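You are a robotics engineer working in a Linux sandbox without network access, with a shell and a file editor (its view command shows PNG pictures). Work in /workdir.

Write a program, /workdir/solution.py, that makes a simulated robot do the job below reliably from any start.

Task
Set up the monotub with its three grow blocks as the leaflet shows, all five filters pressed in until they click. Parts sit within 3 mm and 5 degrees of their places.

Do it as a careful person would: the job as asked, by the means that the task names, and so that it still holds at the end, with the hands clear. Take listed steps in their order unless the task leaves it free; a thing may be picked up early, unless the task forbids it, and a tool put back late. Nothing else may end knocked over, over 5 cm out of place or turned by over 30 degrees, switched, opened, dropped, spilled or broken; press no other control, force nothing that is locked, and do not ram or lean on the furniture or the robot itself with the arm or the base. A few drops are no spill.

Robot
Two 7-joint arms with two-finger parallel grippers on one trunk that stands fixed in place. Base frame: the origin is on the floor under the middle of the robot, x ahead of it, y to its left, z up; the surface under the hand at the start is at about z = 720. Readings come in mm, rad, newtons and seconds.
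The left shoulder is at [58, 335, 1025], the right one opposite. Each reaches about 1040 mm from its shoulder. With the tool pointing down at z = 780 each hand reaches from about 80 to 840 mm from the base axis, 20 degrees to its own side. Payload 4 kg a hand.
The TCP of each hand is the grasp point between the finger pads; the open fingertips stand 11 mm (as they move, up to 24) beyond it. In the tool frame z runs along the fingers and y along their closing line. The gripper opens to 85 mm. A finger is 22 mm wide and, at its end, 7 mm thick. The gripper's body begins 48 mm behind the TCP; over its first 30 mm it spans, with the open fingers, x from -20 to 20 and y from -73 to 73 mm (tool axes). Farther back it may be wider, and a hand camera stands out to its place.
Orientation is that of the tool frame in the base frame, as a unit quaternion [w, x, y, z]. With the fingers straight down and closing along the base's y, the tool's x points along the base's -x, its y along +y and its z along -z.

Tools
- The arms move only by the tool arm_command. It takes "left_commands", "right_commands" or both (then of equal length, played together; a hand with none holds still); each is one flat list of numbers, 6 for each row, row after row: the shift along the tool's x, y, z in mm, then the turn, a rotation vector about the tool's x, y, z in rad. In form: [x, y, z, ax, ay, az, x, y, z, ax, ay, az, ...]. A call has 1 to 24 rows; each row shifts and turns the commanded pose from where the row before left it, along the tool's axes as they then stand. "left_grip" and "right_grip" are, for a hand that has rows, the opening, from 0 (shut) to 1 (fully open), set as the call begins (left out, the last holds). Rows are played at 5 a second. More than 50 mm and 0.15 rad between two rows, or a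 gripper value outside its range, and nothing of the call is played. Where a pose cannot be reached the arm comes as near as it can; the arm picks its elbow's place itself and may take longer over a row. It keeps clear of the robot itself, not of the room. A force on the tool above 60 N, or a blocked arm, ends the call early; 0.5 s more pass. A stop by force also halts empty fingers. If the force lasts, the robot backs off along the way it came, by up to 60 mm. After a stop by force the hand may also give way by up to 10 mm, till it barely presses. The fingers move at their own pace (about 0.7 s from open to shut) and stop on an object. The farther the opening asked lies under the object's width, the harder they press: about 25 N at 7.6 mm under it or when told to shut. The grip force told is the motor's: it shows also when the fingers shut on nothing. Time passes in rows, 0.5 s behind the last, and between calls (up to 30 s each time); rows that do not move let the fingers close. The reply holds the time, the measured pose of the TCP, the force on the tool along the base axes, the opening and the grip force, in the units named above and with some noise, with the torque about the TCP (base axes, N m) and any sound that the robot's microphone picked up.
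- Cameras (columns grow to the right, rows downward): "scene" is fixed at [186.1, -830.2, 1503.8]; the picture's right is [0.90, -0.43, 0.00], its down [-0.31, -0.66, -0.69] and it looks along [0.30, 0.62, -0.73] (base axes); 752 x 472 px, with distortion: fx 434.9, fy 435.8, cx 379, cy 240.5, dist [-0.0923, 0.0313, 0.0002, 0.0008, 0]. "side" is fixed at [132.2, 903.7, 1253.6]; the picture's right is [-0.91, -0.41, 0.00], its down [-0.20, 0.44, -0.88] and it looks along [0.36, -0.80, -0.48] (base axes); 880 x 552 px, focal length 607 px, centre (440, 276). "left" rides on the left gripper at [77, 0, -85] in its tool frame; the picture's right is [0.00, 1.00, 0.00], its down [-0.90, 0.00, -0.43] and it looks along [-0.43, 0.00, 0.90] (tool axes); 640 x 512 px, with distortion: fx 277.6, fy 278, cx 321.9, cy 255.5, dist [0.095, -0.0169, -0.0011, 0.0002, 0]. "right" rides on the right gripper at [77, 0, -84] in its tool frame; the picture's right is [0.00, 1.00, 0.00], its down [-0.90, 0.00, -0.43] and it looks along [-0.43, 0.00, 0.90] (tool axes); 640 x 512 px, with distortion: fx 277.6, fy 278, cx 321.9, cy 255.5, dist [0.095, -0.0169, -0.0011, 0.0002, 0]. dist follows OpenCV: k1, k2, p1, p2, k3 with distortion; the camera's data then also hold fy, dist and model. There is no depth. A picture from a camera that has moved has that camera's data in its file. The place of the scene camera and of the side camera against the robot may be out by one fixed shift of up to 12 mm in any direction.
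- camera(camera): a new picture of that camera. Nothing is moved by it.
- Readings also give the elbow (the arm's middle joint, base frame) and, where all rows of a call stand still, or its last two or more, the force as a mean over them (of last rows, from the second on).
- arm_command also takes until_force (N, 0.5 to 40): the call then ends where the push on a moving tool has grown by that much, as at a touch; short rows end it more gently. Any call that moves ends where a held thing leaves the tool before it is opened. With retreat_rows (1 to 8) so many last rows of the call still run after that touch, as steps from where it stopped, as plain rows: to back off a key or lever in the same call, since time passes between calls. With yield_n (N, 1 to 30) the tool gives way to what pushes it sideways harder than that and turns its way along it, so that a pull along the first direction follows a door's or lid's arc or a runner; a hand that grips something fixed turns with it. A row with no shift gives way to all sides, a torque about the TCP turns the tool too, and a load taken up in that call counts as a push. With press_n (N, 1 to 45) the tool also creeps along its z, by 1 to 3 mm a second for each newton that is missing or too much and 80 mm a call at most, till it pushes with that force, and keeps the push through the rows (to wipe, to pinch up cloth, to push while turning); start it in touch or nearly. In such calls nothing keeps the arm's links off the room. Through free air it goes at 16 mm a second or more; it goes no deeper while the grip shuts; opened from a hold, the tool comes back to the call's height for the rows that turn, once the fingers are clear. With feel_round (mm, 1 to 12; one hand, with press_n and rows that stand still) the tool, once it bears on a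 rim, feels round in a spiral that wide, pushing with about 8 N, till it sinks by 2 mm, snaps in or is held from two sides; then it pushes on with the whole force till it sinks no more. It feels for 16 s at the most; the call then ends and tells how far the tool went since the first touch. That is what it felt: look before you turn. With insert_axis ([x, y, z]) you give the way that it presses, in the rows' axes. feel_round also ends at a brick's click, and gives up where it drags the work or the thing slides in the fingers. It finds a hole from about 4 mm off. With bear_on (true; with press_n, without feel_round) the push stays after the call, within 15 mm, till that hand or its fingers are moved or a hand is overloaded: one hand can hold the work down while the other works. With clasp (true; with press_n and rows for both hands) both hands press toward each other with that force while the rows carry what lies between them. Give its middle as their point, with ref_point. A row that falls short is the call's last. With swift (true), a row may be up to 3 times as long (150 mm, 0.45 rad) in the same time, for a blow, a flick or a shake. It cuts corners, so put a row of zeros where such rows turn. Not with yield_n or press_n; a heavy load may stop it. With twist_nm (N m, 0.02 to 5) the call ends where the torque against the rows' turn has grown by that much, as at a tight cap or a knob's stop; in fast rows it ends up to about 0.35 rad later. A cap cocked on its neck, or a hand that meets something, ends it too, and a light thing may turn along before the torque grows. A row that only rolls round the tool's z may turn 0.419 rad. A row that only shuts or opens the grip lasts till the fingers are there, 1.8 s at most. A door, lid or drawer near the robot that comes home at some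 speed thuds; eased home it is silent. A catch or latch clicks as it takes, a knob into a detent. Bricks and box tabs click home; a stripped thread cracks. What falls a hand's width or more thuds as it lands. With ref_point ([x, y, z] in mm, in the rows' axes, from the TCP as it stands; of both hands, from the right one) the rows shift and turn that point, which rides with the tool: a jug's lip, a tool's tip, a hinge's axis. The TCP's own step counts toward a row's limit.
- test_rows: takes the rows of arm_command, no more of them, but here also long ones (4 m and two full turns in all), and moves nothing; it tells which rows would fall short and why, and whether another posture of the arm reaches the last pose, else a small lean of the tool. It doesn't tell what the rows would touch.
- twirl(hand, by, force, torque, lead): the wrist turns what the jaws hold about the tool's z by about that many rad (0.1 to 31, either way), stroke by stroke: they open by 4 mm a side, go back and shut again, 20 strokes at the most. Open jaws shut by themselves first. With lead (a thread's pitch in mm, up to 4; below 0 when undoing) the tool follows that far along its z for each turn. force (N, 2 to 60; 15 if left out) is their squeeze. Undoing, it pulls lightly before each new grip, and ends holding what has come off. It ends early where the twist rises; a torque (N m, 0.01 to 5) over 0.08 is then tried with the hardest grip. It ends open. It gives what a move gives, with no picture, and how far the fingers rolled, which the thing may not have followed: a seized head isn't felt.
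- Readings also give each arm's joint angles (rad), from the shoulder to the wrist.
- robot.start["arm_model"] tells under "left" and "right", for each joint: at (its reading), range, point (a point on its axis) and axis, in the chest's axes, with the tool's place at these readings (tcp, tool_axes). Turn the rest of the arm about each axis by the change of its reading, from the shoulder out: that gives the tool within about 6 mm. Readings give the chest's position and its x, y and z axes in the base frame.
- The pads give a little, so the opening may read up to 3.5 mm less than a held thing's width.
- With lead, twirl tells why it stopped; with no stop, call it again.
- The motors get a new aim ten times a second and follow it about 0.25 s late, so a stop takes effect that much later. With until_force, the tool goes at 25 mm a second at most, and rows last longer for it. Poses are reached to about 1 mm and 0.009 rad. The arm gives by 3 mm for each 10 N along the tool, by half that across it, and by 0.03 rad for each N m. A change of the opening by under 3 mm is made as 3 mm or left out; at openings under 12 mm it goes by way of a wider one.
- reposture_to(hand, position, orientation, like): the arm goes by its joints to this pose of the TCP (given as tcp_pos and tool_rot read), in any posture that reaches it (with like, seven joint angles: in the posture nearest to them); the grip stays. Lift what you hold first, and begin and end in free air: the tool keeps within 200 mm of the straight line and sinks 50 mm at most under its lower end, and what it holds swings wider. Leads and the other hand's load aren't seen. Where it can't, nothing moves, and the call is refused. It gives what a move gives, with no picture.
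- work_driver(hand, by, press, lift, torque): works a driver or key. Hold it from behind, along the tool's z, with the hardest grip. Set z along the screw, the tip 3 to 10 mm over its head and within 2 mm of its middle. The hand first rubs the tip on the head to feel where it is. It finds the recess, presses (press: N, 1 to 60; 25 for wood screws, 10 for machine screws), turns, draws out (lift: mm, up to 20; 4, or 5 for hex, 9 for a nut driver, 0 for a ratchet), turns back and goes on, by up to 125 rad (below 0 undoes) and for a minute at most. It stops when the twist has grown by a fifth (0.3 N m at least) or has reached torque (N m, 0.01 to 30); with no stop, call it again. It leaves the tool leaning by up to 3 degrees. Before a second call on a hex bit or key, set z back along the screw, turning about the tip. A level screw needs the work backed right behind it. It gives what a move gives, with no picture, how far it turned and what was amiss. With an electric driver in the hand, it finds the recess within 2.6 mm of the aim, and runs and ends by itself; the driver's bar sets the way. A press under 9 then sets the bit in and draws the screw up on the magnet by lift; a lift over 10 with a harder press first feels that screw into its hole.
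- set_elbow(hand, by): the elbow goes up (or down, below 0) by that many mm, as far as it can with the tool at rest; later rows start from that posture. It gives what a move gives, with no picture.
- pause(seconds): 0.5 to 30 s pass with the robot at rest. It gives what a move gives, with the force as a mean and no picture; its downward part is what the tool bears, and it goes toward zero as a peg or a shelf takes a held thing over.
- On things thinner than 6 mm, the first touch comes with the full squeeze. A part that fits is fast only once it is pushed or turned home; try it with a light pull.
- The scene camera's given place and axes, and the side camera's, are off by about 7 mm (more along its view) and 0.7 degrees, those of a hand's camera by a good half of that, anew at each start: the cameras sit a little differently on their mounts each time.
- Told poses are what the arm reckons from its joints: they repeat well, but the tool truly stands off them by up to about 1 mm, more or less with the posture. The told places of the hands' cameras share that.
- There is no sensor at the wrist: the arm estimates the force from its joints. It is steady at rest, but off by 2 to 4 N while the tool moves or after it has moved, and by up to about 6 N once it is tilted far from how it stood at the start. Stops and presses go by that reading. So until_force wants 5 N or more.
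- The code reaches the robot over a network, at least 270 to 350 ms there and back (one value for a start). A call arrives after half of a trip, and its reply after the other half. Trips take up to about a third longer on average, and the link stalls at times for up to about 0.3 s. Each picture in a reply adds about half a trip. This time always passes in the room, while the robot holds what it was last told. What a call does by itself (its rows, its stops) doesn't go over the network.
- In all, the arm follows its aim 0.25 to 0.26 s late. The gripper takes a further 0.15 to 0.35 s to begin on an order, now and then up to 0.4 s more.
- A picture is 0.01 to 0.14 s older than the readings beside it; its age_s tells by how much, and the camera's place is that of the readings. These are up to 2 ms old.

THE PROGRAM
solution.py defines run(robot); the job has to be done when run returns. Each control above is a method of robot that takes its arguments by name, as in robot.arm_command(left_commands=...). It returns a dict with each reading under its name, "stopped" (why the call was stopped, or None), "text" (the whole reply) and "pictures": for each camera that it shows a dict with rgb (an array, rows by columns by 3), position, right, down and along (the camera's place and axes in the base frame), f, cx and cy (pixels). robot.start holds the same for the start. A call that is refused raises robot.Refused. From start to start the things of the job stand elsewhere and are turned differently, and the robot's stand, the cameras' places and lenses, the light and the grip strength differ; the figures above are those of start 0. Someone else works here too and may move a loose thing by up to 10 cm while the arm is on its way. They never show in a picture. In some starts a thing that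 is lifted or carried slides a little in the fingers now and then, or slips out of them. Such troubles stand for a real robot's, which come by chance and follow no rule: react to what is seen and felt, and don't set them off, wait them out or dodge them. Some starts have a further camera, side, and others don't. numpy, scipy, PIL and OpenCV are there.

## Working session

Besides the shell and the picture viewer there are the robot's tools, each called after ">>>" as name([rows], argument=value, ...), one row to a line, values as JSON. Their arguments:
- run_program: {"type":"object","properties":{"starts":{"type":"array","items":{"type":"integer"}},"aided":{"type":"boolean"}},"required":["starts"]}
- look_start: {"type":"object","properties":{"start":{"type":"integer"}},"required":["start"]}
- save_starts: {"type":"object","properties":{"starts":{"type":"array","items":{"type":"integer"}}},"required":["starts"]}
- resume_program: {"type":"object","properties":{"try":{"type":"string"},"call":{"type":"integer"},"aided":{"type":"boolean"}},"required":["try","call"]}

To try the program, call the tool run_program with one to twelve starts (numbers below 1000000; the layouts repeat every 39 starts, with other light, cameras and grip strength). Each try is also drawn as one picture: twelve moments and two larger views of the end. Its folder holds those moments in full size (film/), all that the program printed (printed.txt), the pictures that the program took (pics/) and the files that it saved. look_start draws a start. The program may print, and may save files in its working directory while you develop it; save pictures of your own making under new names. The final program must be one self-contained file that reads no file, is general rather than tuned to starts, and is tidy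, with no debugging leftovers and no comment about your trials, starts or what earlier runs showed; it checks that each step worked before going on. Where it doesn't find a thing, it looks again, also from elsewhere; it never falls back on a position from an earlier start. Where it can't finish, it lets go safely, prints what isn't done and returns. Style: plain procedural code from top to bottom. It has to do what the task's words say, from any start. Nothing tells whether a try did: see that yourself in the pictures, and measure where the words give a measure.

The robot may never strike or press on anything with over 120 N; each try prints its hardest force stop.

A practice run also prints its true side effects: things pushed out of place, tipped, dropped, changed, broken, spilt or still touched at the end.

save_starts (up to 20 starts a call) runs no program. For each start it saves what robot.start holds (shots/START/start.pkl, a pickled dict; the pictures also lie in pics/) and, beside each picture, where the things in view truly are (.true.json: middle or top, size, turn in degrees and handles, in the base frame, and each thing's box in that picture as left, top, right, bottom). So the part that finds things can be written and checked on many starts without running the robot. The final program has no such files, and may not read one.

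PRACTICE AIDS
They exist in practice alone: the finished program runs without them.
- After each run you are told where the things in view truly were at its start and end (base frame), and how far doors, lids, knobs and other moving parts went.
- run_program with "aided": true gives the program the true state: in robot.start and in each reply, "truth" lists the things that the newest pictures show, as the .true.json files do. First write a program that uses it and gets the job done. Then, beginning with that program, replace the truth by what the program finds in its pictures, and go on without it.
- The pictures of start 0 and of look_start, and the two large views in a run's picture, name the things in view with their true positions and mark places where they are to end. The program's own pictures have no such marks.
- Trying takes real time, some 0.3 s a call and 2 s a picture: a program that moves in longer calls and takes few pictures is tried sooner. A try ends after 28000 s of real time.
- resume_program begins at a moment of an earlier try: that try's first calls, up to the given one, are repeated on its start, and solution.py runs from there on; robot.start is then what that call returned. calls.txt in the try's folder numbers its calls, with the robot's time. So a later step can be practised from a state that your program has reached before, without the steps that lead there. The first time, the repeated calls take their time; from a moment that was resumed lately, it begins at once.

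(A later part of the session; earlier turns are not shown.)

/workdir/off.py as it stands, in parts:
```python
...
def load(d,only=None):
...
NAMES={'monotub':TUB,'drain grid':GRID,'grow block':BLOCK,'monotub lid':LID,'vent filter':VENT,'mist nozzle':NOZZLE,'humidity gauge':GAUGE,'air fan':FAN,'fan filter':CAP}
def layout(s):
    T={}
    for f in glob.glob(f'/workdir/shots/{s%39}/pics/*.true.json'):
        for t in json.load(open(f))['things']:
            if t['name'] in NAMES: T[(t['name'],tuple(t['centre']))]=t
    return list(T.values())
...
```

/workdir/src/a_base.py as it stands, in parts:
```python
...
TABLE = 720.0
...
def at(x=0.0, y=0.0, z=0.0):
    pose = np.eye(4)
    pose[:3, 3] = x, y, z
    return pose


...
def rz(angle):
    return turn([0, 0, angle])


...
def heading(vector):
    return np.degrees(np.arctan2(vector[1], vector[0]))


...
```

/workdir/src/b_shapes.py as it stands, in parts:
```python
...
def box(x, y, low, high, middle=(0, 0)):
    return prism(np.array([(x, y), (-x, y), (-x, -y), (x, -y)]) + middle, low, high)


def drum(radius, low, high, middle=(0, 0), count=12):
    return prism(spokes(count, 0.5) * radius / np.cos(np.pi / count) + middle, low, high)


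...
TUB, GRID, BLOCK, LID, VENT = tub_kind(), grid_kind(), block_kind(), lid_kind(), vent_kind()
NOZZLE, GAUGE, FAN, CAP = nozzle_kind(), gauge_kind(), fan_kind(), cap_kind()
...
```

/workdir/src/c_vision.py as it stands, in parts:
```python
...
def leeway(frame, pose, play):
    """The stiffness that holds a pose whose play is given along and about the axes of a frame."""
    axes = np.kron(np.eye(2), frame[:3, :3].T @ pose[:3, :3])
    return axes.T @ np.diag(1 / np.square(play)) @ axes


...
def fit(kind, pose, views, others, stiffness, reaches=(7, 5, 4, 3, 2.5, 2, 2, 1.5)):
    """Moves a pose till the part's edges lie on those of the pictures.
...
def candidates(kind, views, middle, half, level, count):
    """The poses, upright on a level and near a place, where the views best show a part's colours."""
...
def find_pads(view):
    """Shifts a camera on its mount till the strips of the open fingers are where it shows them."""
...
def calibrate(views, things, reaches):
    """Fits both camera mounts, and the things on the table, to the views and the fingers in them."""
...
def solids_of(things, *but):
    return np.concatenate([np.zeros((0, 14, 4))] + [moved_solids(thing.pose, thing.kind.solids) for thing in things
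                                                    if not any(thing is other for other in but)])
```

```bash
cd /workdir; cat src/b_shapes.py
```

```text
# ---------------------------------------------------------------- shapes
# An outline is a set of points with their outward normals. An edge is a set of samples, each a
# point, a tangent and the normals of the two faces that meet there; it shows in a picture where
# just one of the two faces the camera. A solid is convex and given by its bounding planes.

TOP, UNDER, OUTER, INNER, NONE = (0, 1), (0, -1), (1, 0), (-1, 0), (0, 0)    # (outward, up)


def spokes(count, phase=0.0):
    angle = (np.arange(count) + phase) * 2 * np.pi / count
    return np.c_[np.cos(angle), np.sin(angle)]


def spread(half, spacing):
    count = max(int(2 * half / spacing), 1)
    return ((np.arange(count) + 0.5) / count * 2 - 1) * half


def circle(count=40):
    return np.zeros((count, 2)), spokes(count)


def sides(normals, distances, halves, spacing):
    pairs = [(normal * distance + normal[::-1] * [-along, along], normal)
             for normal, distance, half in zip(normals, distances, halves) for along in spread(half, spacing)]
    return np.array(pairs).swapaxes(0, 1)


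def rectangle(x, y, corner, spacing):
    return sides(spokes(4), [x, y] * 2, [y - corner, x - corner] * 2, spacing)


def loop(outline, grow, z, face, other=NONE):
    """The edge that runs along an outline, grown outward, at height z."""
    points, normals = outline
    outward = np.c_[normals, np.zeros(len(points))]
    return np.stack([np.c_[points + grow * normals, np.full(len(points), z)], np.cross(UP, outward),
                     outward * face[0] + UP * face[1], outward * other[0] + UP * other[1]], axis=1)


def flanks(radius, low, high, count=40, corner=(0, 0)):
    """The upright edges of a cylinder, a regular prism or a box with round corners."""
    samples = []
    for before, between, after in zip(spokes(count), spokes(count, 0.5), spokes(count, 1)):
        for z in spread((high - low) / 2, 3 + (high - low) / 12) + (high + low) / 2:
            samples.append([[*(np.sign(between) * corner + radius * between), z], UP, [*before, 0], [*after, 0]])
    return np.array(samples, float)


def profile(outline, corners):
    """The outer edges of a body whose section runs through corners (outward, up), bottom first."""
    way = unit(np.diff(np.array(corners, float), axis=0))
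    faces = way[:, ::-1] * [1, -1]
    return [loop(outline, *corners[k], faces[k - 1], faces[k]) for k in range(1, len(way))
            if faces[k - 1] @ way[k] < 0]


def moved_edges(pose, edges):
    edges = edges @ pose[:3, :3].T
    edges[:, 0] += pose[:3, 3]
    return edges


def moved_solids(pose, solids):
    return np.asarray(solids) @ inv(pose)


def prism(corners, low, high):
    """An upright solid on a convex polygon whose corners run anticlockwise."""
    corners = np.array(corners, float)
    normals = unit(np.roll(corners, -1, axis=0) - corners)[:, ::-1] * [1, -1]
    walls = np.c_[normals, np.zeros(len(corners)), -(normals * corners).sum(axis=1)]
    return np.resize(np.r_[walls, [[0, 0, 1, -high], [0, 0, -1, low]]], (14, 4))


def box(x, y, low, high, middle=(0, 0)):
    return prism(np.array([(x, y), (-x, y), (-x, -y), (x, -y)]) + middle, low, high)


def drum(radius, low, high, middle=(0, 0), count=12):
    return prism(spokes(count, 0.5) * radius / np.cos(np.pi / count) + middle, low, high)


def distances(points, solids):
    """How far each point lies outside the nearest of the solids; below 0 inside one."""
    return (solids[..., :3] @ points.T + solids[..., 3:]).max(axis=1).min(axis=0, initial=1e3)


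def screened(points, eye, solids):
    """Which points the solids hide from the eye."""
    at_point = solids[..., :3] @ points.T + solids[..., 3:] + 1.3
    change = (solids[..., :3] @ eye + solids[..., 3] + 1.3)[..., None] - at_point
    share = -at_point / np.where(change == 0, 1e-9, change)
    enters = np.where(change < 0, share, 0).max(axis=1, initial=0)
    leaves = np.where(change >= 0, share, 1).min(axis=1, initial=1)
    return (enters < leaves).any(axis=0)


# ---------------------------------------------------------------- the gripper

def fingertip(opening):
    """How far the fingertips stand beyond the TCP."""
    return 11 + 0.93 * (np.sqrt(57.15 ** 2 - (37.6 - (OPEN - opening) / 2) ** 2) - 43.04)


def gripper_solids(opening):
    """Fingers, links, palm and body in the tool frame; the camera's housing comes last."""
    y, tip, knuckle = opening / 2, fingertip(opening), -84 + 0.28 * (OPEN - opening)
    finger = [(y, tip), (y, tip - 40), (y + 13, tip - 40), (y + 13, tip - 8), (y + 7, tip)]
    links = [(y, tip - 37), (min(y, 6), -80), (69, -95), (69 + y / 10, knuckle), (y + 32, tip - 45), (y + 14, tip - 37)]
    inner = [(y, tip - 40), (min(y, 6), -80), (22, -90), (y + 13, tip - 47)]
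    half = moved_solids(rz(90) @ rx(90), [prism(finger, -11, 11), prism(links, -14, 14), prism(inner, -20, 20)])
    return np.r_[half, moved_solids(rz(180), half),
                 [box(26, 42, -100, -64), drum(44, -WRIST_TO_TCP, -95), box(48, 30, -125, -72, (50, 0))]]


def gripper_skin(opening):
    """Points all over the surface of the gripper, in the tool frame."""
    if round(opening) not in BOT.skins:
        solids = gripper_solids(round(opening))
        points = np.mgrid[-48:104:5, -80:81:5, -175:30:5].reshape(3, -1).T.astype(float)
        points = points[np.abs(distances(points, solids) - 1.5) < 3.5]
        for _ in range(3):
            depths = solids[..., :3] @ points.T + solids[..., 3:]
            nearest = depths.max(axis=1).argmin(axis=0)
            depths = depths[nearest, :, np.arange(len(points))]
            points -= solids[nearest, depths.argmax(axis=1), :3] * depths.max(axis=1)[:, None]
        BOT.skins[round(opening)] = points
    return BOT.skins[round(opening)]


# The bright strips on the sides of the two open finger pads, in the tool frame.
PAD_STRIPS = np.concatenate([moved_edges(at(11, y, -9) @ ry(90), loop(rectangle(17.24, 2.55, 1, 1.5), 0, 0, TOP))
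                             for y in (-46.66, 46.66)])


# ---------------------------------------------------------------- the parts
# Besides its edges and solids a kind of part has patches: the colour, the heights and the plan of
# what a picture shows of it. Its period is the least turn after which it looks the same.

VENTS = [at(0, y, 92) @ rz(yaw) @ at(158, 0, -18.5) for yaw in (0, 180) for y in (-45, 45)]
POCKETS = [at(x, 0, 12) for x in (-82.5, 82.5, 0)]
GAUGE_HOLE, NOZZLE_HOLE, FAN_HOLE = (-88, 42), (-88, -50), (85, 0)


def slab(x, y, middle=(0, 0)):
    return lambda points: (np.abs(points - middle) - (x, y)).max(axis=-1)


def disc(radius, middle=(0, 0)):
    return lambda points: norm(points - middle, axis=-1) - radius


def band(plan, half):
    return lambda points: np.abs(plan(points)) - half


def union(*plans):
    return lambda points: np.min([plan(points) for plan in plans], axis=0)


def kind_of(name, period, edges, solids, patches):
    GROUPS[name] = [len(e) for e in edges]  #D
    edges = np.concatenate(edges)
    return Record(name=name, period=period, edges=edges, solids=np.array(solids), patches=patches,
                  radius=norm(edges[:, 0, :2], axis=1).max(), height=edges[:, 0, 2].max())


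def tub_kind():
    rim = rectangle(145, 100, 12, 8)
    edges = [loop(rim, -0.4, 129.6, TOP), loop(rim, -2.8, 129.6, TOP)]
    solids = [box(145, 100, 0, 4)]
    for side in (-1, 1):
        solids += [box(1.5, 100, 0, 130, (143.5 * side, 0)), box(145, 1.5, 0, 130, (0, 98.5 * side))]
    for vent in VENTS:
        axis = vent @ at(-158, 0, 18.5) @ ry(90)
        grommet = [loop(circle(), 18.8, 154.1, TOP, OUTER), loop(circle(), 18.8, 145.5, UNDER, OUTER),
                   flanks(18.8, 147, 153), loop(circle(), 12.3, 154.1, TOP, INNER),
                   loop(circle(), 11.2, 143, UNDER, INNER)]
        edges += [moved_edges(axis, edge) for edge in grommet]
        solids.append(moved_solids(axis, drum(19, 145, 154)))
    grommets = union(*[slab(6, 14, (x, y)) for x in (-148, 148) for y in (-45, 45)])
    return kind_of('tub', 180, edges, solids, [('line', [130], band(slab(144, 99), 3.5)), ('dark', [92], grommets),
                                               ('grey', [6, 124], slab(145, 100))])


def grid_kind():
    edges = [loop(rectangle(136.3, 91.3, 3, 8), 0, 7, TOP)]
    for pocket in POCKETS:
        edges += [moved_edges(pocket, loop(rectangle(34.2, 72.5, 6, 14), grow, 6.6, TOP, face))
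                  for grow, face in ((0, OUTER), (-3.1, INNER))]
    return kind_of('drain grid', 180, edges,
                   [box(138, 93, 0, 7)] + [box(3, 25, 7, 40, (x, 0)) for x in (-41.4, 41.4)],
                   [('dark', [7], slab(137, 92))])


def block_kind():
    arc = [(4 * x, 4 * z) for x, z in spokes(20, 0.5)[:5]]
    corners = [(-9, 0)] + [(x, 4 - z) for x, z in arc[::-1]] + [(x, 55.5 + z) for x, z in arc] + [(-9, 59.5)]
    edges = profile(rectangle(23.5, 61, 1, 6), corners) + [flanks(4, 7, 53, 20, (23.5, 61))]
    return kind_of('grow block', 180, edges, [box(27.5, 65, 0, 59.5)], [('cream', [8, 52], slab(27.5, 65))])


def lid_kind():
    edges = profile(rectangle(151, 106, 6, 9), [(-9, 0), (0, 0), (0, 14.1), (-9, 14.1)])
    for hole, outer, inner, bore in ((GAUGE_HOLE, 25, 20.9, 20.4), (NOZZLE_HOLE, 16, 11.3, 11)):
        collar = [loop(circle(), outer, 18.8, TOP), loop(circle(), inner, 18.8, TOP, INNER),
                  loop(circle(), bore, 9.9, UNDER, INNER)]
        edges += [moved_edges(at(*hole), edge) for edge in collar]
    fence = [loop(rectangle(28.6, 28.6, 3, 6), grow, 21.8, TOP, face) for grow, face in ((0, OUTER), (-2, INNER))]
    fence += [loop(circle(), 21.8, 14.1, TOP, INNER), loop(circle(), 21.8, 9.9, UNDER, INNER)]
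    edges += [moved_edges(at(*FAN_HOLE), edge) for edge in fence]
    edges.append(loop(rectangle(7.1, 40, 3, 7), 0, 38.5, TOP, OUTER))
    solids = [box(151, 106, 0, 10), box(7, 40, 10, 40)]
    solids += [moved_solids(at(*FAN_HOLE) @ rz(yaw), box(1, 28.6, 10, 22, (27.6, 0))) for yaw in (0, 90, 180, 270)]
    return kind_of('lid', 360, edges, solids, [('blue', [14], slab(151, 106))])


def vent_kind():
    head = sides(spokes(8), [18.5] * 8, [6.7] * 8, 3.3)
    edges = profile(head, [(-9, -3.85), (0, -3.85), (0, 14.3), (-9, 14.3)]) + [flanks(20, -3, 13, 8)]
    edges += profile(circle(32), [(0, -15), (9.3, -15), (11.1, -13.2), (11.1, 0)])
    edges += [flanks(11.1, -13, -5), loop(circle(32), 14.5, 14.5, TOP)]
    axis = at(z=18.5) @ ry(90)
    return kind_of('vent filter', 360, [moved_edges(axis, edge) for edge in edges],
                   moved_solids(axis, [drum(18.5, -3.85, 14.3, count=8), drum(10.8, -14.5, 0)]),
                   [('orange', [13, 24], union(slab(9, 18.5, (5.2, 0)), slab(9, 10, (-6, 0))))])


def nozzle_kind():
    edges = profile(circle(32), [(0, 0), (8.8, 0), (10.3, 1.5), (10.3, 13.4), (14.8, 13.4), (14.8, 28.9), (12.8, 30.9),
                                 (6, 30.9), (6, 44), (0, 44)])
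    edges += [flanks(10.3, 3, 12), flanks(14.8, 14, 28), flanks(6, 32, 43), loop(circle(20), 4, 44, TOP)]
    return kind_of('mist nozzle', 0, edges, [drum(10.3, 1, 14), drum(14.8, 13.4, 29), drum(6, 29, 44)],
                   [('green', [15, 27], disc(15))])


def gauge_kind():
    edges = profile(circle(), [(0, 0), (18, 0), (19.5, 1.5), (19.5, 12.3), (25, 12.3), (25, 24), (23, 26), (0, 26)])
    edges += [flanks(19.5, 3, 11), flanks(25, 13, 23), loop(circle(), 19.9, 25.6, TOP)]
    return kind_of('humidity gauge', 0, edges, [drum(19.5, 1, 13), drum(25, 12.3, 25)],
                   [('white', [25], band(disc(22.5), 3)), ('grey', [14, 24], disc(25))])


def fan_kind():
    edges = profile(rectangle(25, 25, 4, 4), [(-9, 0), (0, 0), (0, 24), (-9, 24)])
    edges += [flanks(3, 2, 22, 20, (22, 22)), loop(circle(), 21.8, 24, TOP), loop(circle(24), 8.5, 15.7, TOP, OUTER)]
    return kind_of('fan', 90, edges, [box(25, 25, 0, 12)],
                   [('dark', [4, 22], slab(25, 25)), ('white', [16], disc(8.5))])


def cap_kind():
    edges = profile(circle(), [(0, 0), (19.3, 0), (20.3, 1), (20.3, 5), (24.9, 5), (24.9, 17), (24, 18), (0, 18)])
    edges += [flanks(24.9, 6, 16), loop(circle(), 19.9, 18.8, TOP)]
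    return kind_of('fan filter', 0, edges, [drum(20.3, 0, 6), drum(24.9, 5, 17.5)],
                   [('yellow', [17], band(disc(22.5), 3)), ('white', [18], disc(20))])


GROUPS = {}  #D
TUB, GRID, BLOCK, LID, VENT = tub_kind(), grid_kind(), block_kind(), lid_kind(), vent_kind()
NOZZLE, GAUGE, FAN, CAP = nozzle_kind(), gauge_kind(), fan_kind(), cap_kind()
PARTS = [TUB, LID, GRID] + [BLOCK] * 3 + [VENT] * 4 + [NOZZLE, GAUGE, FAN, CAP]
```

```bash
cd /workdir; cat src/c_vision.py; cat off.py; cat tmp/s1.py; cat devlog.py src/devlog.py 2>/dev/null
```

```text
# ---------------------------------------------------------------- pictures

MOUNT = np.array([[0, -0.9028, -0.43, 76.85], [1, 0, 0, 0], [0, -0.43, 0.9028, -84.8], [0, 0, 0, 1]])
WOOD = np.array([140.0, 99.0, 80.0])    # the table's colour, which sets the white balance


def arm_solids(hand):
    """The gripper and the forearm of an arm as it stands."""
    tool, elbow = BOT.tool[hand], np.array(BOT.reply[hand + '_elbow'])
    along = unit(wrist_of(tool) - elbow)
    forearm = at(*elbow) @ rz(heading(along)) @ ry(np.degrees(np.arccos(along[2])))
    return np.r_[moved_solids(tool, gripper_solids(BOT.reply[hand + '_grip_width'])),
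                 moved_solids(forearm, [drum(55, -50, FOREARM + 50)])]


def view_of(hand, picture):
    """A hand camera's picture with the pose of the tool and what of the robot may be in the way."""
    axes = np.array([picture['right'], picture['down'], picture['along']]).T
    BOT.tool[hand][:3, :3] = Rotation.from_matrix(axes @ MOUNT[:3, :3].T).as_matrix()
    image = cv2.GaussianBlur(picture['rgb'].astype(np.float32), (0, 0), 0.6)
    some = image[::4, ::4].reshape(-1, 3) + 2
    red, green = np.log(some[:, :2] / some[:, 2:]).T
    wood = (red > 0.3) & (red < 0.85) & (green > 0.15 * red) & (green < 0.55 * red) & (some[:, 0] > 70)
    if wood.mean() > 0.04:
        BOT.gain[hand] = WOOD / np.median(some[wood], axis=0)
    lens = np.array([[picture['f'], 0, picture['cx']], [0, picture['fy'], picture['cy']], [0, 0, 1]])
    own = moved_solids(BOT.tool[hand], gripper_solids(BOT.reply[hand + '_grip_width'] - 1)[:-1])
    return Record(hand=hand, tool=BOT.tool[hand].copy(), lens=lens, dist=np.array(picture['dist'], float),
                  image=image * np.float32(BOT.gain[hand]), robot=np.r_[own, arm_solids(OTHER[hand])], masks={})


def look(hand):
    return view_of(hand, BOT.robot.camera(camera=hand)['pictures'][hand])


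def camera_of(view):
    return view.tool @ BOT.mount[view.hand]


def project(view, points):
    """The pixels of points; far outside the picture for those that are not before the camera."""
    local = carry(inv(camera_of(view)), points)
    x, y = np.moveaxis(np.clip(local[..., :2] / np.maximum(local[..., 2:], 1e-3), -1.3, 1.3), -1, 0)
    k1, k2, p1, p2, k3 = view.dist
    r = x * x + y * y
    gain = 1 + r * (k1 + r * (k2 + r * k3))
    bent = np.stack([x * gain + 2 * p1 * x * y + p2 * (r + 2 * x * x),
                     y * gain + 2 * p2 * x * y + p1 * (r + 2 * y * y)], axis=-1)
    return bent * view.lens.diagonal()[:2] + view.lens[:2, 2]


def sample(image, pixels, method=cv2.INTER_LINEAR):
    return cv2.remap(image, pixels.astype(np.float32), None, method)


def masks_of(view):
    """Where the picture has each of the kit's colours, thin lines, and a view clear of the robot."""
    if not view.masks:
        r, g, b = np.moveaxis(view.image + 2, -1, 0)
        red, green = np.log(r / b), np.log(g / b)
        grey = (np.abs(red - 0.05) < 0.3) & (np.abs(green) < 0.25)
        bright = np.log(g)
        slope = np.hypot(cv2.Sobel(bright, -1, 1, 0), cv2.Sobel(bright, -1, 0, 1))
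        masks = {'blue': red < -0.35, 'green': g > 1.2 * np.maximum(r, b), 'grey': grey,
                 'orange': (red > 0.88) & (green < 0.6 * red) & (r > 60), 'yellow': (green > 0.4) & (green > 0.7 * red),
                 'dark': (g < 85) & (np.abs(red) < 0.28), 'white': grey & (g > 150),
                 'cream': (green > 0.58 * red - 0.05) & (red > -0.08) & (g > 125 - 200 * np.clip(red, 0, 0.3)),
                 'line': np.clip(slope / 0.5, 0, 1)}
        view.masks = {name: mask.astype(np.float32) for name, mask in masks.items()}
        height, width = g.shape
        pixels = np.mgrid[3.5:height:8, 3.5:width:8][::-1].reshape(2, -1).T
        rays = cv2.undistortPoints(pixels[:, None].copy(), view.lens, view.dist)[:, 0]
        camera = camera_of(view)
        hidden = screened(carry(camera, np.c_[rays, np.ones(len(rays))] * 700), camera[:3, 3], view.robot)
        clear = cv2.erode(np.float32(~hidden).reshape(-1, (width + 4) // 8), np.ones((3, 3)))
        view.masks['clear'] = cv2.resize(clear, (width, height))
    return view.masks


# ---------------------------------------------------------------- fitting edges

def edge_offsets(view, pixels, across, reach):
    """For each pixel how far across its edge the picture's own edge lies, and how strong that is."""
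    steps = np.arange(-reach - 1, reach + 1.01, 0.5)
    lines = pixels[:, None] + steps[:, None] * across[:, None]
    along = across[:, None, ::-1] * [1, -1]
    colours = sum(sample(view.image, lines + k * along, cv2.INTER_CUBIC) for k in (-1, 0, 1)) / 3
    slope = norm(colours[:, 2:] - colours[:, :-2], axis=2)
    before, here, after = slope[:, :-2], slope[:, 1:-1], slope[:, 2:]
    peaks = (here > before) * (here >= after) * np.sqrt(here) * np.exp(-(steps[2:-2] / reach) ** 2)
    best = np.arange(len(peaks)), peaks.argmax(axis=1)
    bend = np.minimum(before[best] - 2 * here[best] + after[best], -1e-6)
    found = peaks[best] > 0
    return (steps[2:-2][best[1]] + (before[best] - after[best]) / bend / 4) * found, here[best] * found


def showing(view, edges, solids):
    """Which samples of the edges the view shows."""
    eye = camera_of(view)[:3, 3]
    sight = eye - edges[:, 0]
    pixels = project(view, edges[:, 0])
    shown = ((edges[:, 2] * sight).sum(axis=1) > 0) != ((edges[:, 3] * sight).sum(axis=1) > 0)
    shown &= ((pixels > 5) & (pixels < np.array(view.image.shape[1::-1]) - 6)).all(axis=1)
    shown[shown] = ~screened(edges[shown, 0], eye, solids)
    return shown


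def compare(view, edges, reach):
    """Sets edges against the picture: offsets (pixels), their weights, and how they change per mm."""
    points, tangents = edges[:, 0], edges[:, 1]
    pixels = project(view, points)
    across = unit(project(view, points + 0.1 * tangents) - pixels)[:, ::-1] * [1, -1]
    aside = unit(np.cross(tangents, camera_of(view)[:3, 3] - points))
    slopes = aside * ((project(view, points + 0.1 * aside) - pixels) * across).sum(axis=1, keepdims=True) * 10
    offsets, strengths = edge_offsets(view, pixels, across, reach)
    return offsets, np.clip(strengths / 12, 0, 1) ** 2 / (1 + (offsets / (0.3 * reach)) ** 2), slopes


def levers(points, slopes, pose):
    """How the offsets change with a shift and a turn of the pose along its own axes."""
    turns = np.radians(np.cross(points - pose[:3, 3], slopes))
    return np.c_[slopes @ pose[:3, :3], turns @ pose[:3, :3]]


def nudged(pose, change):
    return pose @ at(*change[:3]) @ turn(change[3:])


def leeway(frame, pose, play):
    """The stiffness that holds a pose whose play is given along and about the axes of a frame."""
    axes = np.kron(np.eye(2), frame[:3, :3].T @ pose[:3, :3])
    return axes.T @ np.diag(1 / np.square(play)) @ axes


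def seen_edges(view, kind, pose, others):
    """The edges of a part at a pose that a view shows, with the solids of other things about."""
    edges = moved_edges(pose, kind.edges)
    own = moved_solids(pose, kind.solids[5:] if kind is TUB else kind.solids)
    return edges[showing(view, edges, np.r_[view.robot, own, others])]


def fit(kind, pose, views, others, stiffness, reaches=(7, 5, 4, 3, 2.5, 2, 2, 1.5)):
    """Moves a pose till the part's edges lie on those of the pictures.

    Returns the pose, the share of its visible edges that the pictures bear out, and their number.
    """
    middle = at(z=kind.height / 2)
    frame, change = pose @ middle, np.zeros(6)
    for turn_no, reach in enumerate(reaches):
        if turn_no % 3 == 0:
            pose = nudged(frame, change) @ inv(middle)
            shown = [(view, moved_edges(inv(pose @ middle), seen_edges(view, kind, pose, others))) for view in views]
        here, normal, pull, borne = nudged(frame, change), stiffness.copy(), -stiffness @ change, [[]]
        for view, edges in shown:
            if len(edges):
                edges = moved_edges(here, edges)
                offsets, weights, slopes = compare(view, edges, reach)
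                lever = levers(edges[:, 0], slopes, here)
                normal += lever.T @ (lever * weights[:, None])
                pull += lever.T @ (weights * offsets)
                borne.append(weights * (1 + (offsets / (0.3 * reach)) ** 2) * (np.abs(offsets) < 0.9))
        change += np.linalg.solve(normal, pull)
    borne = np.concatenate(borne)
    return Record(pose=nudged(frame, change) @ inv(middle), share=borne.sum() / (len(borne) + 4), count=len(borne))


# ---------------------------------------------------------------- searching by colour

def candidates(kind, views, middle, half, level, count):
    """The poses, upright on a level and near a place, where the views best show a part's colours."""
    cell = 4.0 if kind.radius > 100 else 2.0
    size = int(kind.radius / cell) + 6
    xs, ys = (np.arange(-h - size * cell, h + size * cell, cell) + m for m, h in zip(middle, half))
    plan = np.stack(np.meshgrid(xs, ys, indexing='ij'), axis=-1)
    maps = []
    for colour, heights, _ in kind.patches:
        total = seen = 0
        for view in views:
            masks = masks_of(view)
            pixels = [project(view, np.dstack([plan, np.full(plan.shape[:2], level + z)])) for z in heights]
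            clear = np.min([sample(masks['clear'], some) for some in pixels], axis=0)
            total = total + clear * (2 * np.min([sample(masks[colour], some) for some in pixels], axis=0) - 1)
            seen = seen + clear
        maps.append(total / np.maximum(seen + 0.3, 1))
    stencil = np.mgrid[-size:size + 1, -size:size + 1].transpose(1, 2, 0) * cell
    yaws = np.arange(0, max(kind.period, 1), 4 if kind.radius > 100 else 6 if kind.radius > 50 else 15)
    scores = np.zeros((len(yaws), len(xs) - 2 * size, len(ys) - 2 * size), np.float32)
    for score, yaw in zip(scores, yaws):
        for evidence, (_, _, shape) in zip(maps, kind.patches):
            depth = shape(stencil @ rz(yaw)[:2, :2])
            inside, around = depth < -0.5, (depth > 1) & (depth < 4 * cell)
            inside = inside * np.where(depth > -4 * cell, 1, 0.2)
            weights = np.float32(inside / inside.sum() - around / around.sum())
            score += cv2.filter2D(evidence, -1, weights)[size:-size, size:-size] / (2 * len(maps))
    plan, found = plan[size:-size, size:-size], []
    while len(found) < count and scores.max() > 0.08:
        k, i, j = np.unravel_index(scores.argmax(), scores.shape)
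        found.append((at(*plan[i, j], level) @ rz(yaws[k]), scores[k, i, j]))
        alike = np.abs((yaws - yaws[k] + kind.period / 2) % max(kind.period, 1) - kind.period / 2) < 50
        scores[alike[:, None, None] & (norm(plan - plan[i, j], axis=-1) < 14 + kind.radius / 5)] = 0
    return found


# ---------------------------------------------------------------- calibrating the hand cameras

def find_pads(view):
    """Shifts a camera on its mount till the strips of the open fingers are where it shows them."""
    points = PAD_STRIPS[:, 0]
    inward = np.cross([1, 0, 0], PAD_STRIPS[:, 1]) * 1.3
    shifts = np.mgrid[-12:13:1.5, -12:13:1.5, -12:13:1.5].reshape(3, -1).T
    light = np.log(view.image[..., 1] + 10)
    inside, outside = (sample(light, project(view, carry(view.tool, points + side * inward - shifts[:, None])))
                       for side in (1, -1))
    BOT.mount[view.hand] = at(*shifts[np.clip(inside - outside, -0.2, 0.4).sum(axis=1).argmax()]) @ MOUNT


def calibrate(views, things, reaches):
    """Fits both camera mounts, and the things on the table, to the views and the fingers in them."""
    for reach in reaches:
        size = 12 + 6 * len(things)
        normal, pull = np.diag(np.resize([0.05] * 3 + [3.0] * 3, size)), np.zeros(size)
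        for view in views:
            mount = 6 * HANDS.index(view.hand) + np.arange(6)
            sets = [(moved_edges(view.tool, PAD_STRIPS), None)]
            sets += [(seen_edges(view, thing.kind, thing.pose, solids_of(things, thing)), k)
                     for k, thing in enumerate(things)]
            for edges, k in sets:
                if len(edges):
                    offsets, weights, slopes = compare(view, edges, reach)
                    lever = np.zeros((len(edges), size))
                    lever[:, mount] = -levers(edges[:, 0], slopes, camera_of(view))
                    if k is not None:
                        lever[:, 12 + 6 * k + np.array([0, 1, 5])] = levers(edges[:, 0], slopes, things[k].pose)[:, [0, 1, 5]]
                    normal += lever.T @ (lever * weights[:, None])
                    pull += lever.T @ (weights * offsets)
        changes = np.linalg.solve(normal, pull).reshape(-1, 6)
        for hand, change in zip(HANDS, changes):
            BOT.mount[hand] = nudged(BOT.mount[hand], change)
        for thing, change in zip(things, changes[2:]):
            thing.pose = nudged(thing.pose, change)


def solids_of(things, *but):
    return np.concatenate([np.zeros((0, 14, 4))] + [moved_solids(thing.pose, thing.kind.solids) for thing in things
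                                                    if not any(thing is other for other in but)])


"""offline helpers"""
import sys, os, glob, pickle, json, time
import numpy as np, cv2
src=''.join(open(f).read() for f in sorted(glob.glob('/workdir/src/*.py')))
exec(compile(src,'src','exec'))
np.set_printoptions(precision=2,suppress=True,linewidth=220)
def note(*a): print(*a)
def reset(start):
    BOT.tool={}; BOT.skins={}; BOT.gain={h:np.ones(3) for h in HANDS}; BOT.mount={h:MOUNT.copy() for h in HANDS}; keep(start)
def load(d,only=None):
    log=pickle.load(open(d+'/log.pkl','rb')); reset(log[0][2])
    files={c:sorted(glob.glob(f'{d}/pics/*_{c}.png')) for c in HANDS}; idx={c:0 for c in HANDS}; out=[]; truth={}
    for n,(name,kw,r) in enumerate(log):
        if 'left_tcp_pos' in r: keep(r)
        for c,p in r['pictures'].items():
            if c not in HANDS or idx[c]>=len(files[c]): continue
            f=files[c][idx[c]]; idx[c]+=1
            if only is not None and n not in only: continue
            p=dict(p,rgb=cv2.imread(f)[:,:,::-1]); v=view_of(c,p); v.file=f; v.call=n; v.truth=r.get('truth'); v.reply=BOT.reply; out.append(v)
    return out,log
NAMES={'monotub':TUB,'drain grid':GRID,'grow block':BLOCK,'monotub lid':LID,'vent filter':VENT,'mist nozzle':NOZZLE,'humidity gauge':GAUGE,'air fan':FAN,'fan filter':CAP}
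def layout(s):
    T={}
    for f in glob.glob(f'/workdir/shots/{s%39}/pics/*.true.json'):
        for t in json.load(open(f))['things']:
            if t['name'] in NAMES: T[(t['name'],tuple(t['centre']))]=t
    return list(T.values())
def tile(ims,out,cols):
    H=max(i.shape[0] for i in ims);W=max(i.shape[1] for i in ims)
    ims=[cv2.copyMakeBorder(i,0,H-i.shape[0],0,W-i.shape[1],0) for i in ims]
    while len(ims)%cols: ims.append(ims[0]*0)
    cv2.imwrite(out,np.vstack([np.hstack(ims[i:i+cols]) for i in range(0,len(ims),cols)]))
def draw(v,things,z=1.,crop=None,size=None,pads=False,others=None):
    sets=[seen_edges(v,t.kind,t.pose,solids_of(others or things,t)) for t in things]+([moved_edges(v.tool,PAD_STRIPS)] if pads else [])
    E=np.concatenate(sets); im=np.clip(v.image[:,:,::-1]*1.15,0,255).astype(np.uint8); lo=np.zeros(2); hi=np.array([640,512.])
    if len(E):
        uv=project(v,E[:,0]); o,w,_=compare(v,E,1.5)
        if crop: lo=np.maximum(uv.min(0)-crop,0); hi=np.minimum(uv.max(0)+crop,hi); z=size/max(hi-lo)
    im=cv2.warpAffine(im,np.array([[z,0,-lo[0]*z],[0,z,-lo[1]*z]]),tuple(((hi-lo)*z).astype(int)),flags=cv2.INTER_CUBIC)
    if len(E):
        for q,ww in zip(uv,w): cv2.circle(im,tuple(np.round((q-lo)*z*8).astype(int)),9,(0,255,0) if ww>0.2 else (0,0,255),-1,cv2.LINE_AA,3)
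    return im
def show(T): return f'{T[:3,3].round(1)} {Rotation.from_matrix(T[:3,:3]).as_euler("ZYX",degrees=True).round(1)}'
def run(robot):
    BOT.robot, BOT.tool = robot, {}
    keep(robot.start)
    for place, yaw, pitch in (((560, 480, 1150), 180, 5), ((720, 270, 1150), 180, 30)):
        move({h: [viewpoint(place * np.array([1, SIDE[h], 1]), SIDE[h] * yaw, pitch)] for h in HANDS}, rest=2)
        for h in HANDS: robot.camera(camera=h)
    for h in HANDS:
        g = OTHER[h]
        move({h: [viewpoint((560, 90 * SIDE[h], 1170), SIDE[h] * 90, 20)], g: [at(380, 500 * SIDE[g], 1020) @ pointing(180 * SIDE[g])]}, rest=2)
        robot.camera(camera=h)


# ---- development logging (not part of the final program) ----
_run = run
def run(robot):
    import pickle, traceback, time
    log = []
    def strip(r):
        d = {k: v for k, v in r.items() if k != 'pictures'}
        d['pictures'] = {c: {a: b for a, b in p.items() if a != 'rgb'} for c, p in r.get('pictures', {}).items()}
        return d
    class W:
        Refused = robot.Refused
        start = robot.start
        def __getattr__(self, name):
            f = getattr(robot, name)
            def g(**kw):
                try:
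                    r = f(**kw)
                except robot.Refused as e:
                    log.append((name, kw, {'refused': str(e), 'pictures': {}}))
                    raise
                log.append((name, kw, strip(r)))
                if r.get('truth'): globals()['TRUTH'] = r['truth']
                globals()['NCALL'] = len(log) - 1
                return r
            return g
    log.append(('start', {}, strip(robot.start)))
    globals()['TRUTH'] = robot.start.get('truth')
    globals()['NCALL'] = 0
    try:
        _run(W())
    except Exception:
        print(traceback.format_exc())
    finally:
        print('cpu', round(time.process_time(), 1), 'calls', len(log) - 1)
        pickle.dump(log, open('log.pkl', 'wb'))
```

```bash
cd /workdir; python3 - <<'E'
from off import *
for t in layout(5): print({k:v for k,v in t.items() if k!='box'})
E
ls runs runs/010_start44 runs/010_start44/pics; cat tmp/lay.py
```

```text
{'name': 'monotub', 'centre': [546.0, -52.0, 785.0], 'size': [290.0, 200.0, 130.0], 'yaw': 163.0, 'tilt': 0, 'foot_top_z': [720.0, 850.0]}
{'name': 'drain grid', 'centre': [614.0, 277.0, 740.0], 'size': [276.0, 186.0, 40.0], 'yaw': -11.0, 'tilt': 0, 'foot_top_z': [720.0, 760.0]}
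{'name': 'grow block', 'centre': [433.0, 553.0, 750.0], 'size': [55.0, 130.0, 60.0], 'yaw': -91.0, 'tilt': 0, 'foot_top_z': [720.0, 780.0]}
{'name': 'grow block', 'centre': [343.0, 400.0, 750.0], 'size': [55.0, 130.0, 60.0], 'yaw': -167.0, 'tilt': 0, 'foot_top_z': [720.0, 780.0]}
{'name': 'grow block', 'centre': [355.0, 250.0, 750.0], 'size': [55.0, 130.0, 60.0], 'yaw': -65.0, 'tilt': 0, 'foot_top_z': [720.0, 780.0]}
{'name': 'monotub lid', 'centre': [583.0, -450.0, 740.0], 'size': [302.0, 212.0, 40.0], 'yaw': -90.0, 'tilt': 0, 'foot_top_z': [720.0, 760.0]}
{'name': 'humidity gauge', 'centre': [442.0, -662.0, 733.0], 'size': [50.0, 50.0, 26.0], 'yaw': -155.0, 'tilt': 0, 'foot_top_z': [720.0, 746.0]}
{'name': 'mist nozzle', 'centre': [310.0, -544.0, 742.0], 'size': [30.0, 30.0, 44.0], 'yaw': -63.0, 'tilt': 0, 'foot_top_z': [720.0, 764.0]}
{'name': 'air fan', 'centre': [384.0, -556.0, 732.0], 'size': [50.0, 50.0, 24.0], 'yaw': -70.0, 'tilt': 0, 'foot_top_z': [720.0, 744.0]}
{'name': 'vent filter', 'centre': [294.0, 137.0, 738.0], 'size': [37.0, 37.0, 29.0], 'yaw': -21.0, 'tilt': 90, 'foot_top_z': [720.0, 757.0]}
{'name': 'vent filter', 'centre': [328.0, 24.0, 738.0], 'size': [37.0, 37.0, 29.0], 'yaw': -13.0, 'tilt': 90, 'foot_top_z': [720.0, 757.0]}
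{'name': 'vent filter', 'centre': [346.0, -387.0, 738.0], 'size': [37.0, 37.0, 29.0], 'yaw': -34.0, 'tilt': 90, 'foot_top_z': [720.0, 757.0]}
{'name': 'vent filter', 'centre': [474.0, -261.0, 738.0], 'size': [37.0, 37.0, 29.0], 'yaw': -45.0, 'tilt': 90, 'foot_top_z': [720.0, 757.0]}
{'name': 'fan filter', 'centre': [312.0, -465.0, 729.0], 'size': [50.0, 50.0, 18.0], 'yaw': -6.0, 'tilt': 0, 'foot_top_z': [720.0, 738.0]}
runs:
003_start0
004_start0
005_start0
006_start0
007_start0
008_start0
009_start0
010_start39
010_start40
010_start41
010_start42
010_start43
010_start44
010_start45
010_start46
010_start47
010_start48
010_start49
010_start50

runs/010_start44:
calls.txt
film
film.png
log.pkl
pics
printed.txt
solution.py

runs/010_start44/pics:
000_left.json
000_left.png
000_right.json
000_right.png
000_scene.json
000_scene.png
000_side.json
000_side.png
004_left.json
004_left.png
005_right.json
005_right.png
008_left.json
008_left.png
009_right.json
009_right.png
011_left.json
011_left.png
014_right.json
014_right.png
import json,glob,pickle
import numpy as np
for s in range(39):
    th={}
    T=[]
    for f in glob.glob(f'shots/{s}/pics/*.true.json'):
        for t in json.load(open(f))['things']:
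            key=(t['name'],tuple(t['centre']))
            th[key]=t
    st=pickle.load(open(f'shots/{s}/start.pkl','rb'))
    print('---',s,list(st['pictures']),st['left_tcp_pos'],st['right_tcp_pos'],st['chest position'], 'n',len(th))
    print('; '.join(f"{k[0].split()[0][:4]+k[0].split()[-1][:3]} {int(k[1][0])},{int(k[1][1])},{int(k[1][2])} y{int(t['yaw'])}"+(f" t{t['tilt']}" if t['tilt'] else '') for k,t in sorted(th.items())))
```

View /workdir/start0/pics/000_scene.png

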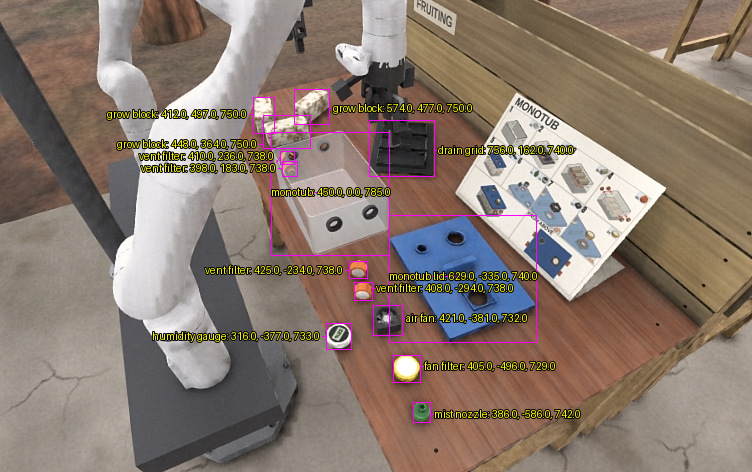

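```bash
cd /workdir; python3 - <<'E'
import re
p='src/b_shapes.py'; s=open(p).read()
s=s.replace("[box(26, 42, -100, -64), drum(44","[box(22, 40, -100, -56), drum(44")
open(p,'w').write(s)
p='src/c_vision.py'; s=open(p).read()
s=s.replace("'yellow': (green > 0.4) & (green > 0.7 * red),","\n                 'yellow': (green > 0.4) & (green > 0.7 * red) & (r > g),")
s=s.replace("np.mgrid[-12:13:1.5, -12:13:1.5, -12:13:1.5]","np.mgrid[-15:16:1.5, -15:16:1.5, -15:16:1.5]")
open(p,'w').write(s)
E
cat >> off.py <<'E'
def truth_pose(t):
    k=NAMES[t['name']]; c=t['centre']
    return at(c[0],c[1],t['foot_top_z'][0])@rz(t['yaw'])
def match(kind,pose,T):
    c=[t for t in T if NAMES[t['name']] is kind]
    t=min(c,key=lambda t:norm(np.array(t['centre'][:2])-pose[:2,3])); P=truth_pose(t)
    per=kind.period or 1e-6
    return pose[:3,3]-P[:3,3],(heading(pose[:3,0])-t['yaw']+per/2)%per-per/2
E
cat > tmp/t1.py <<'E'
import sys; sys.path.insert(0,'/workdir')
from off import *
for s in map(int,sys.argv[1:]):
    views,log=load(f'runs/010_start{s}'); T=layout(s)
    for v in views[:2]: find_pads(v)
    calibrate(views,[],(3,2,2,1.5))
    print('start',s)
    for kind,n in ((TUB,1),(LID,1),(GRID,1),(BLOCK,3),(VENT,4),(NOZZLE,1),(GAUGE,1),(FAN,1),(CAP,1)):
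        t0=time.time(); C=candidates(kind,views,(620,-40),(360,780),TABLE,n+2); t1=time.time()
        for pose,sc in C:
            r=fit(kind,pose,views,solids_of([]),leeway(pose,pose,[10,10,.1,.05,.05,10]))
            d0,a0=match(kind,pose,T); d,a=match(kind,r.pose,T)
            print(f'  {kind.name:15s} score {sc:.2f} e0 {d0[:2].round(0)} {a0:.0f} -> {d.round(1)} {a:.1f} share {r.share:.2f} n {r.count}')
        print('   t',round(t1-t0,2),round(time.time()-t1,2))
E
python3 tmp/t1.py 44
```

```text
start 44
  tub             score 0.50 e0 [-2.  0.] 1 -> [-0.9 -0.1  0.2] 0.5 share 0.58 n 1778
  tub             score 0.22 e0 [ 46. -12.] 1 -> [ 46.9 -13.3  -0.1] 0.9 share 0.20 n 1920
  tub             score 0.22 e0 [-50.  16.] 1 -> [-50.1  15.   -0. ] 0.8 share 0.22 n 1779
   t 2.98 0.4
  lid             score 0.75 e0 [-3.  2.] -178 -> [-1.9  1.1  0. ] 180.0 share 0.31 n 1211
  lid             score 0.75 e0 [-3.  2.] 2 -> [-1.7  1.1  0.1] 0.0 share 0.66 n 1425
  lid             score 0.46 e0 [-3. 62.] -178 -> [-1.9 60.7  0. ] -179.7 share 0.17 n 1352
   t 1.3 0.37
  drain grid      score 0.81 e0 [ 2. -1.] -1 -> [ 0.4 -0.1 -0.1] -0.1 share 0.54 n 720
  drain grid      score 0.49 e0 [-46.   7.] -1 -> [-46.1   8.6  -0.1] -0.2 share 0.24 n 721
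  drain grid      score 0.46 e0 [ 50. -13.] -1 -> [ 52.3 -12.4  -0. ] -1.3 share 0.19 n 721
   t 0.74 0.22
  grow block      score 0.67 e0 [1. 0.] -1 -> [ 0.8 -0.5 -0. ] -0.4 share 0.69 n 172
  grow block      score 0.62 e0 [-1.  0.] 5 -> [0.1 1.2 0. ] 0.6 share 0.77 n 101
  grow block      score 0.56 e0 [ 1. -1.] 1 -> [ 0.4  0.3 -0. ] -0.5 share 0.89 n 66
  grow block      score 0.44 e0 [27. 12.] -1 -> [28.4 12.1 -0. ] -0.2 share 0.32 n 178
  grow block      score 0.43 e0 [ 399. -710.] 65 -> [ 400.9 -712.     0. ] 67.7 share 0.48 n 163
   t 1.74 0.12
  vent filter     score 0.72 e0 [0. 1.] -56 -> [ 1.  -0.4  0. ] -63.4 share 0.58 n 196
  vent filter     score 0.70 e0 [0. 1.] -60 -> [-0.7 -0.1  0. ] -62.5 share 0.62 n 335
  vent filter     score 0.69 e0 [-2. -1.] 45 -> [-2.7 -2.8 -0. ] 46.2 share 0.37 n 372
  vent filter     score 0.68 e0 [ 0. -1.] 34 -> [-1.9 -1.9  0. ] 35.4 share 0.41 n 265
  vent filter     score 0.64 e0 [ 2. -1.] -146 -> [ 2.6 -3.4  0. ] -149.3 share 0.34 n 158
  vent filter     score 0.63 e0 [ 0. -3.] -165 -> [-0.4 -4.2 -0. ] -166.5 share 0.36 n 339
   t 1.11 0.17
  mist nozzle     score 0.68 e0 [-2.  2.] 0 -> [-0.7  0.1 -0. ] -0.0 share 0.73 n 115
  mist nozzle     score 0.19 e0 [ 412. 1266.] 0 -> [ 413.3 1267.     0. ] -0.0 share 0.04 n 38
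  mist nozzle     score 0.19 e0 [-38. 854.] 0 -> [-39.1 857.5   0. ] 0.0 share 0.20 n 62
   t 0.56 0.06
  humidity gauge  score 0.64 e0 [-2.  2.] 0 -> [-1.7  0.9 -0. ] 0.0 share 0.94 n 92
  humidity gauge  score 0.22 e0 [ -66. 1216.] 0 -> [ -70.1 1217.7    0. ] 0.0 share 0.35 n 91
  humidity gauge  score 0.21 e0 [-136. 1102.] 0 -> [-137.8 1104.1    0. ] 0.0 share 0.36 n 96
   t 0.83 0.04
  fan             score 0.62 e0 [0. 0.] -5 -> [-0.5  0.2  0. ] -1.5 share 0.41 n 194
  fan             score 0.24 e0 [426.  -4.] -35 -> [428.2  -4.2  -0. ] -36.8 share 0.36 n 100
  fan             score 0.23 e0 [-118.  816.] -20 -> [-116.8  815.6   -0. ] -18.6 share 0.17 n 156
   t 1.0 0.05
  fan filter      score 0.57 e0 [-2.  1.] -0 -> [-0.4  0.7  0. ] -0.0 share 0.54 n 179
  fan filter      score 0.19 e0 [ 124. -189.] -0 -> [ 123.7 -192.4    0. ] -0.0 share 0.47 n 84
  fan filter      score 0.19 e0 [ 438. -173.] -0 -> [ 439.7 -173.9   -0. ] 0.0 share 0.25 n 190
   t 0.53 0.05
```

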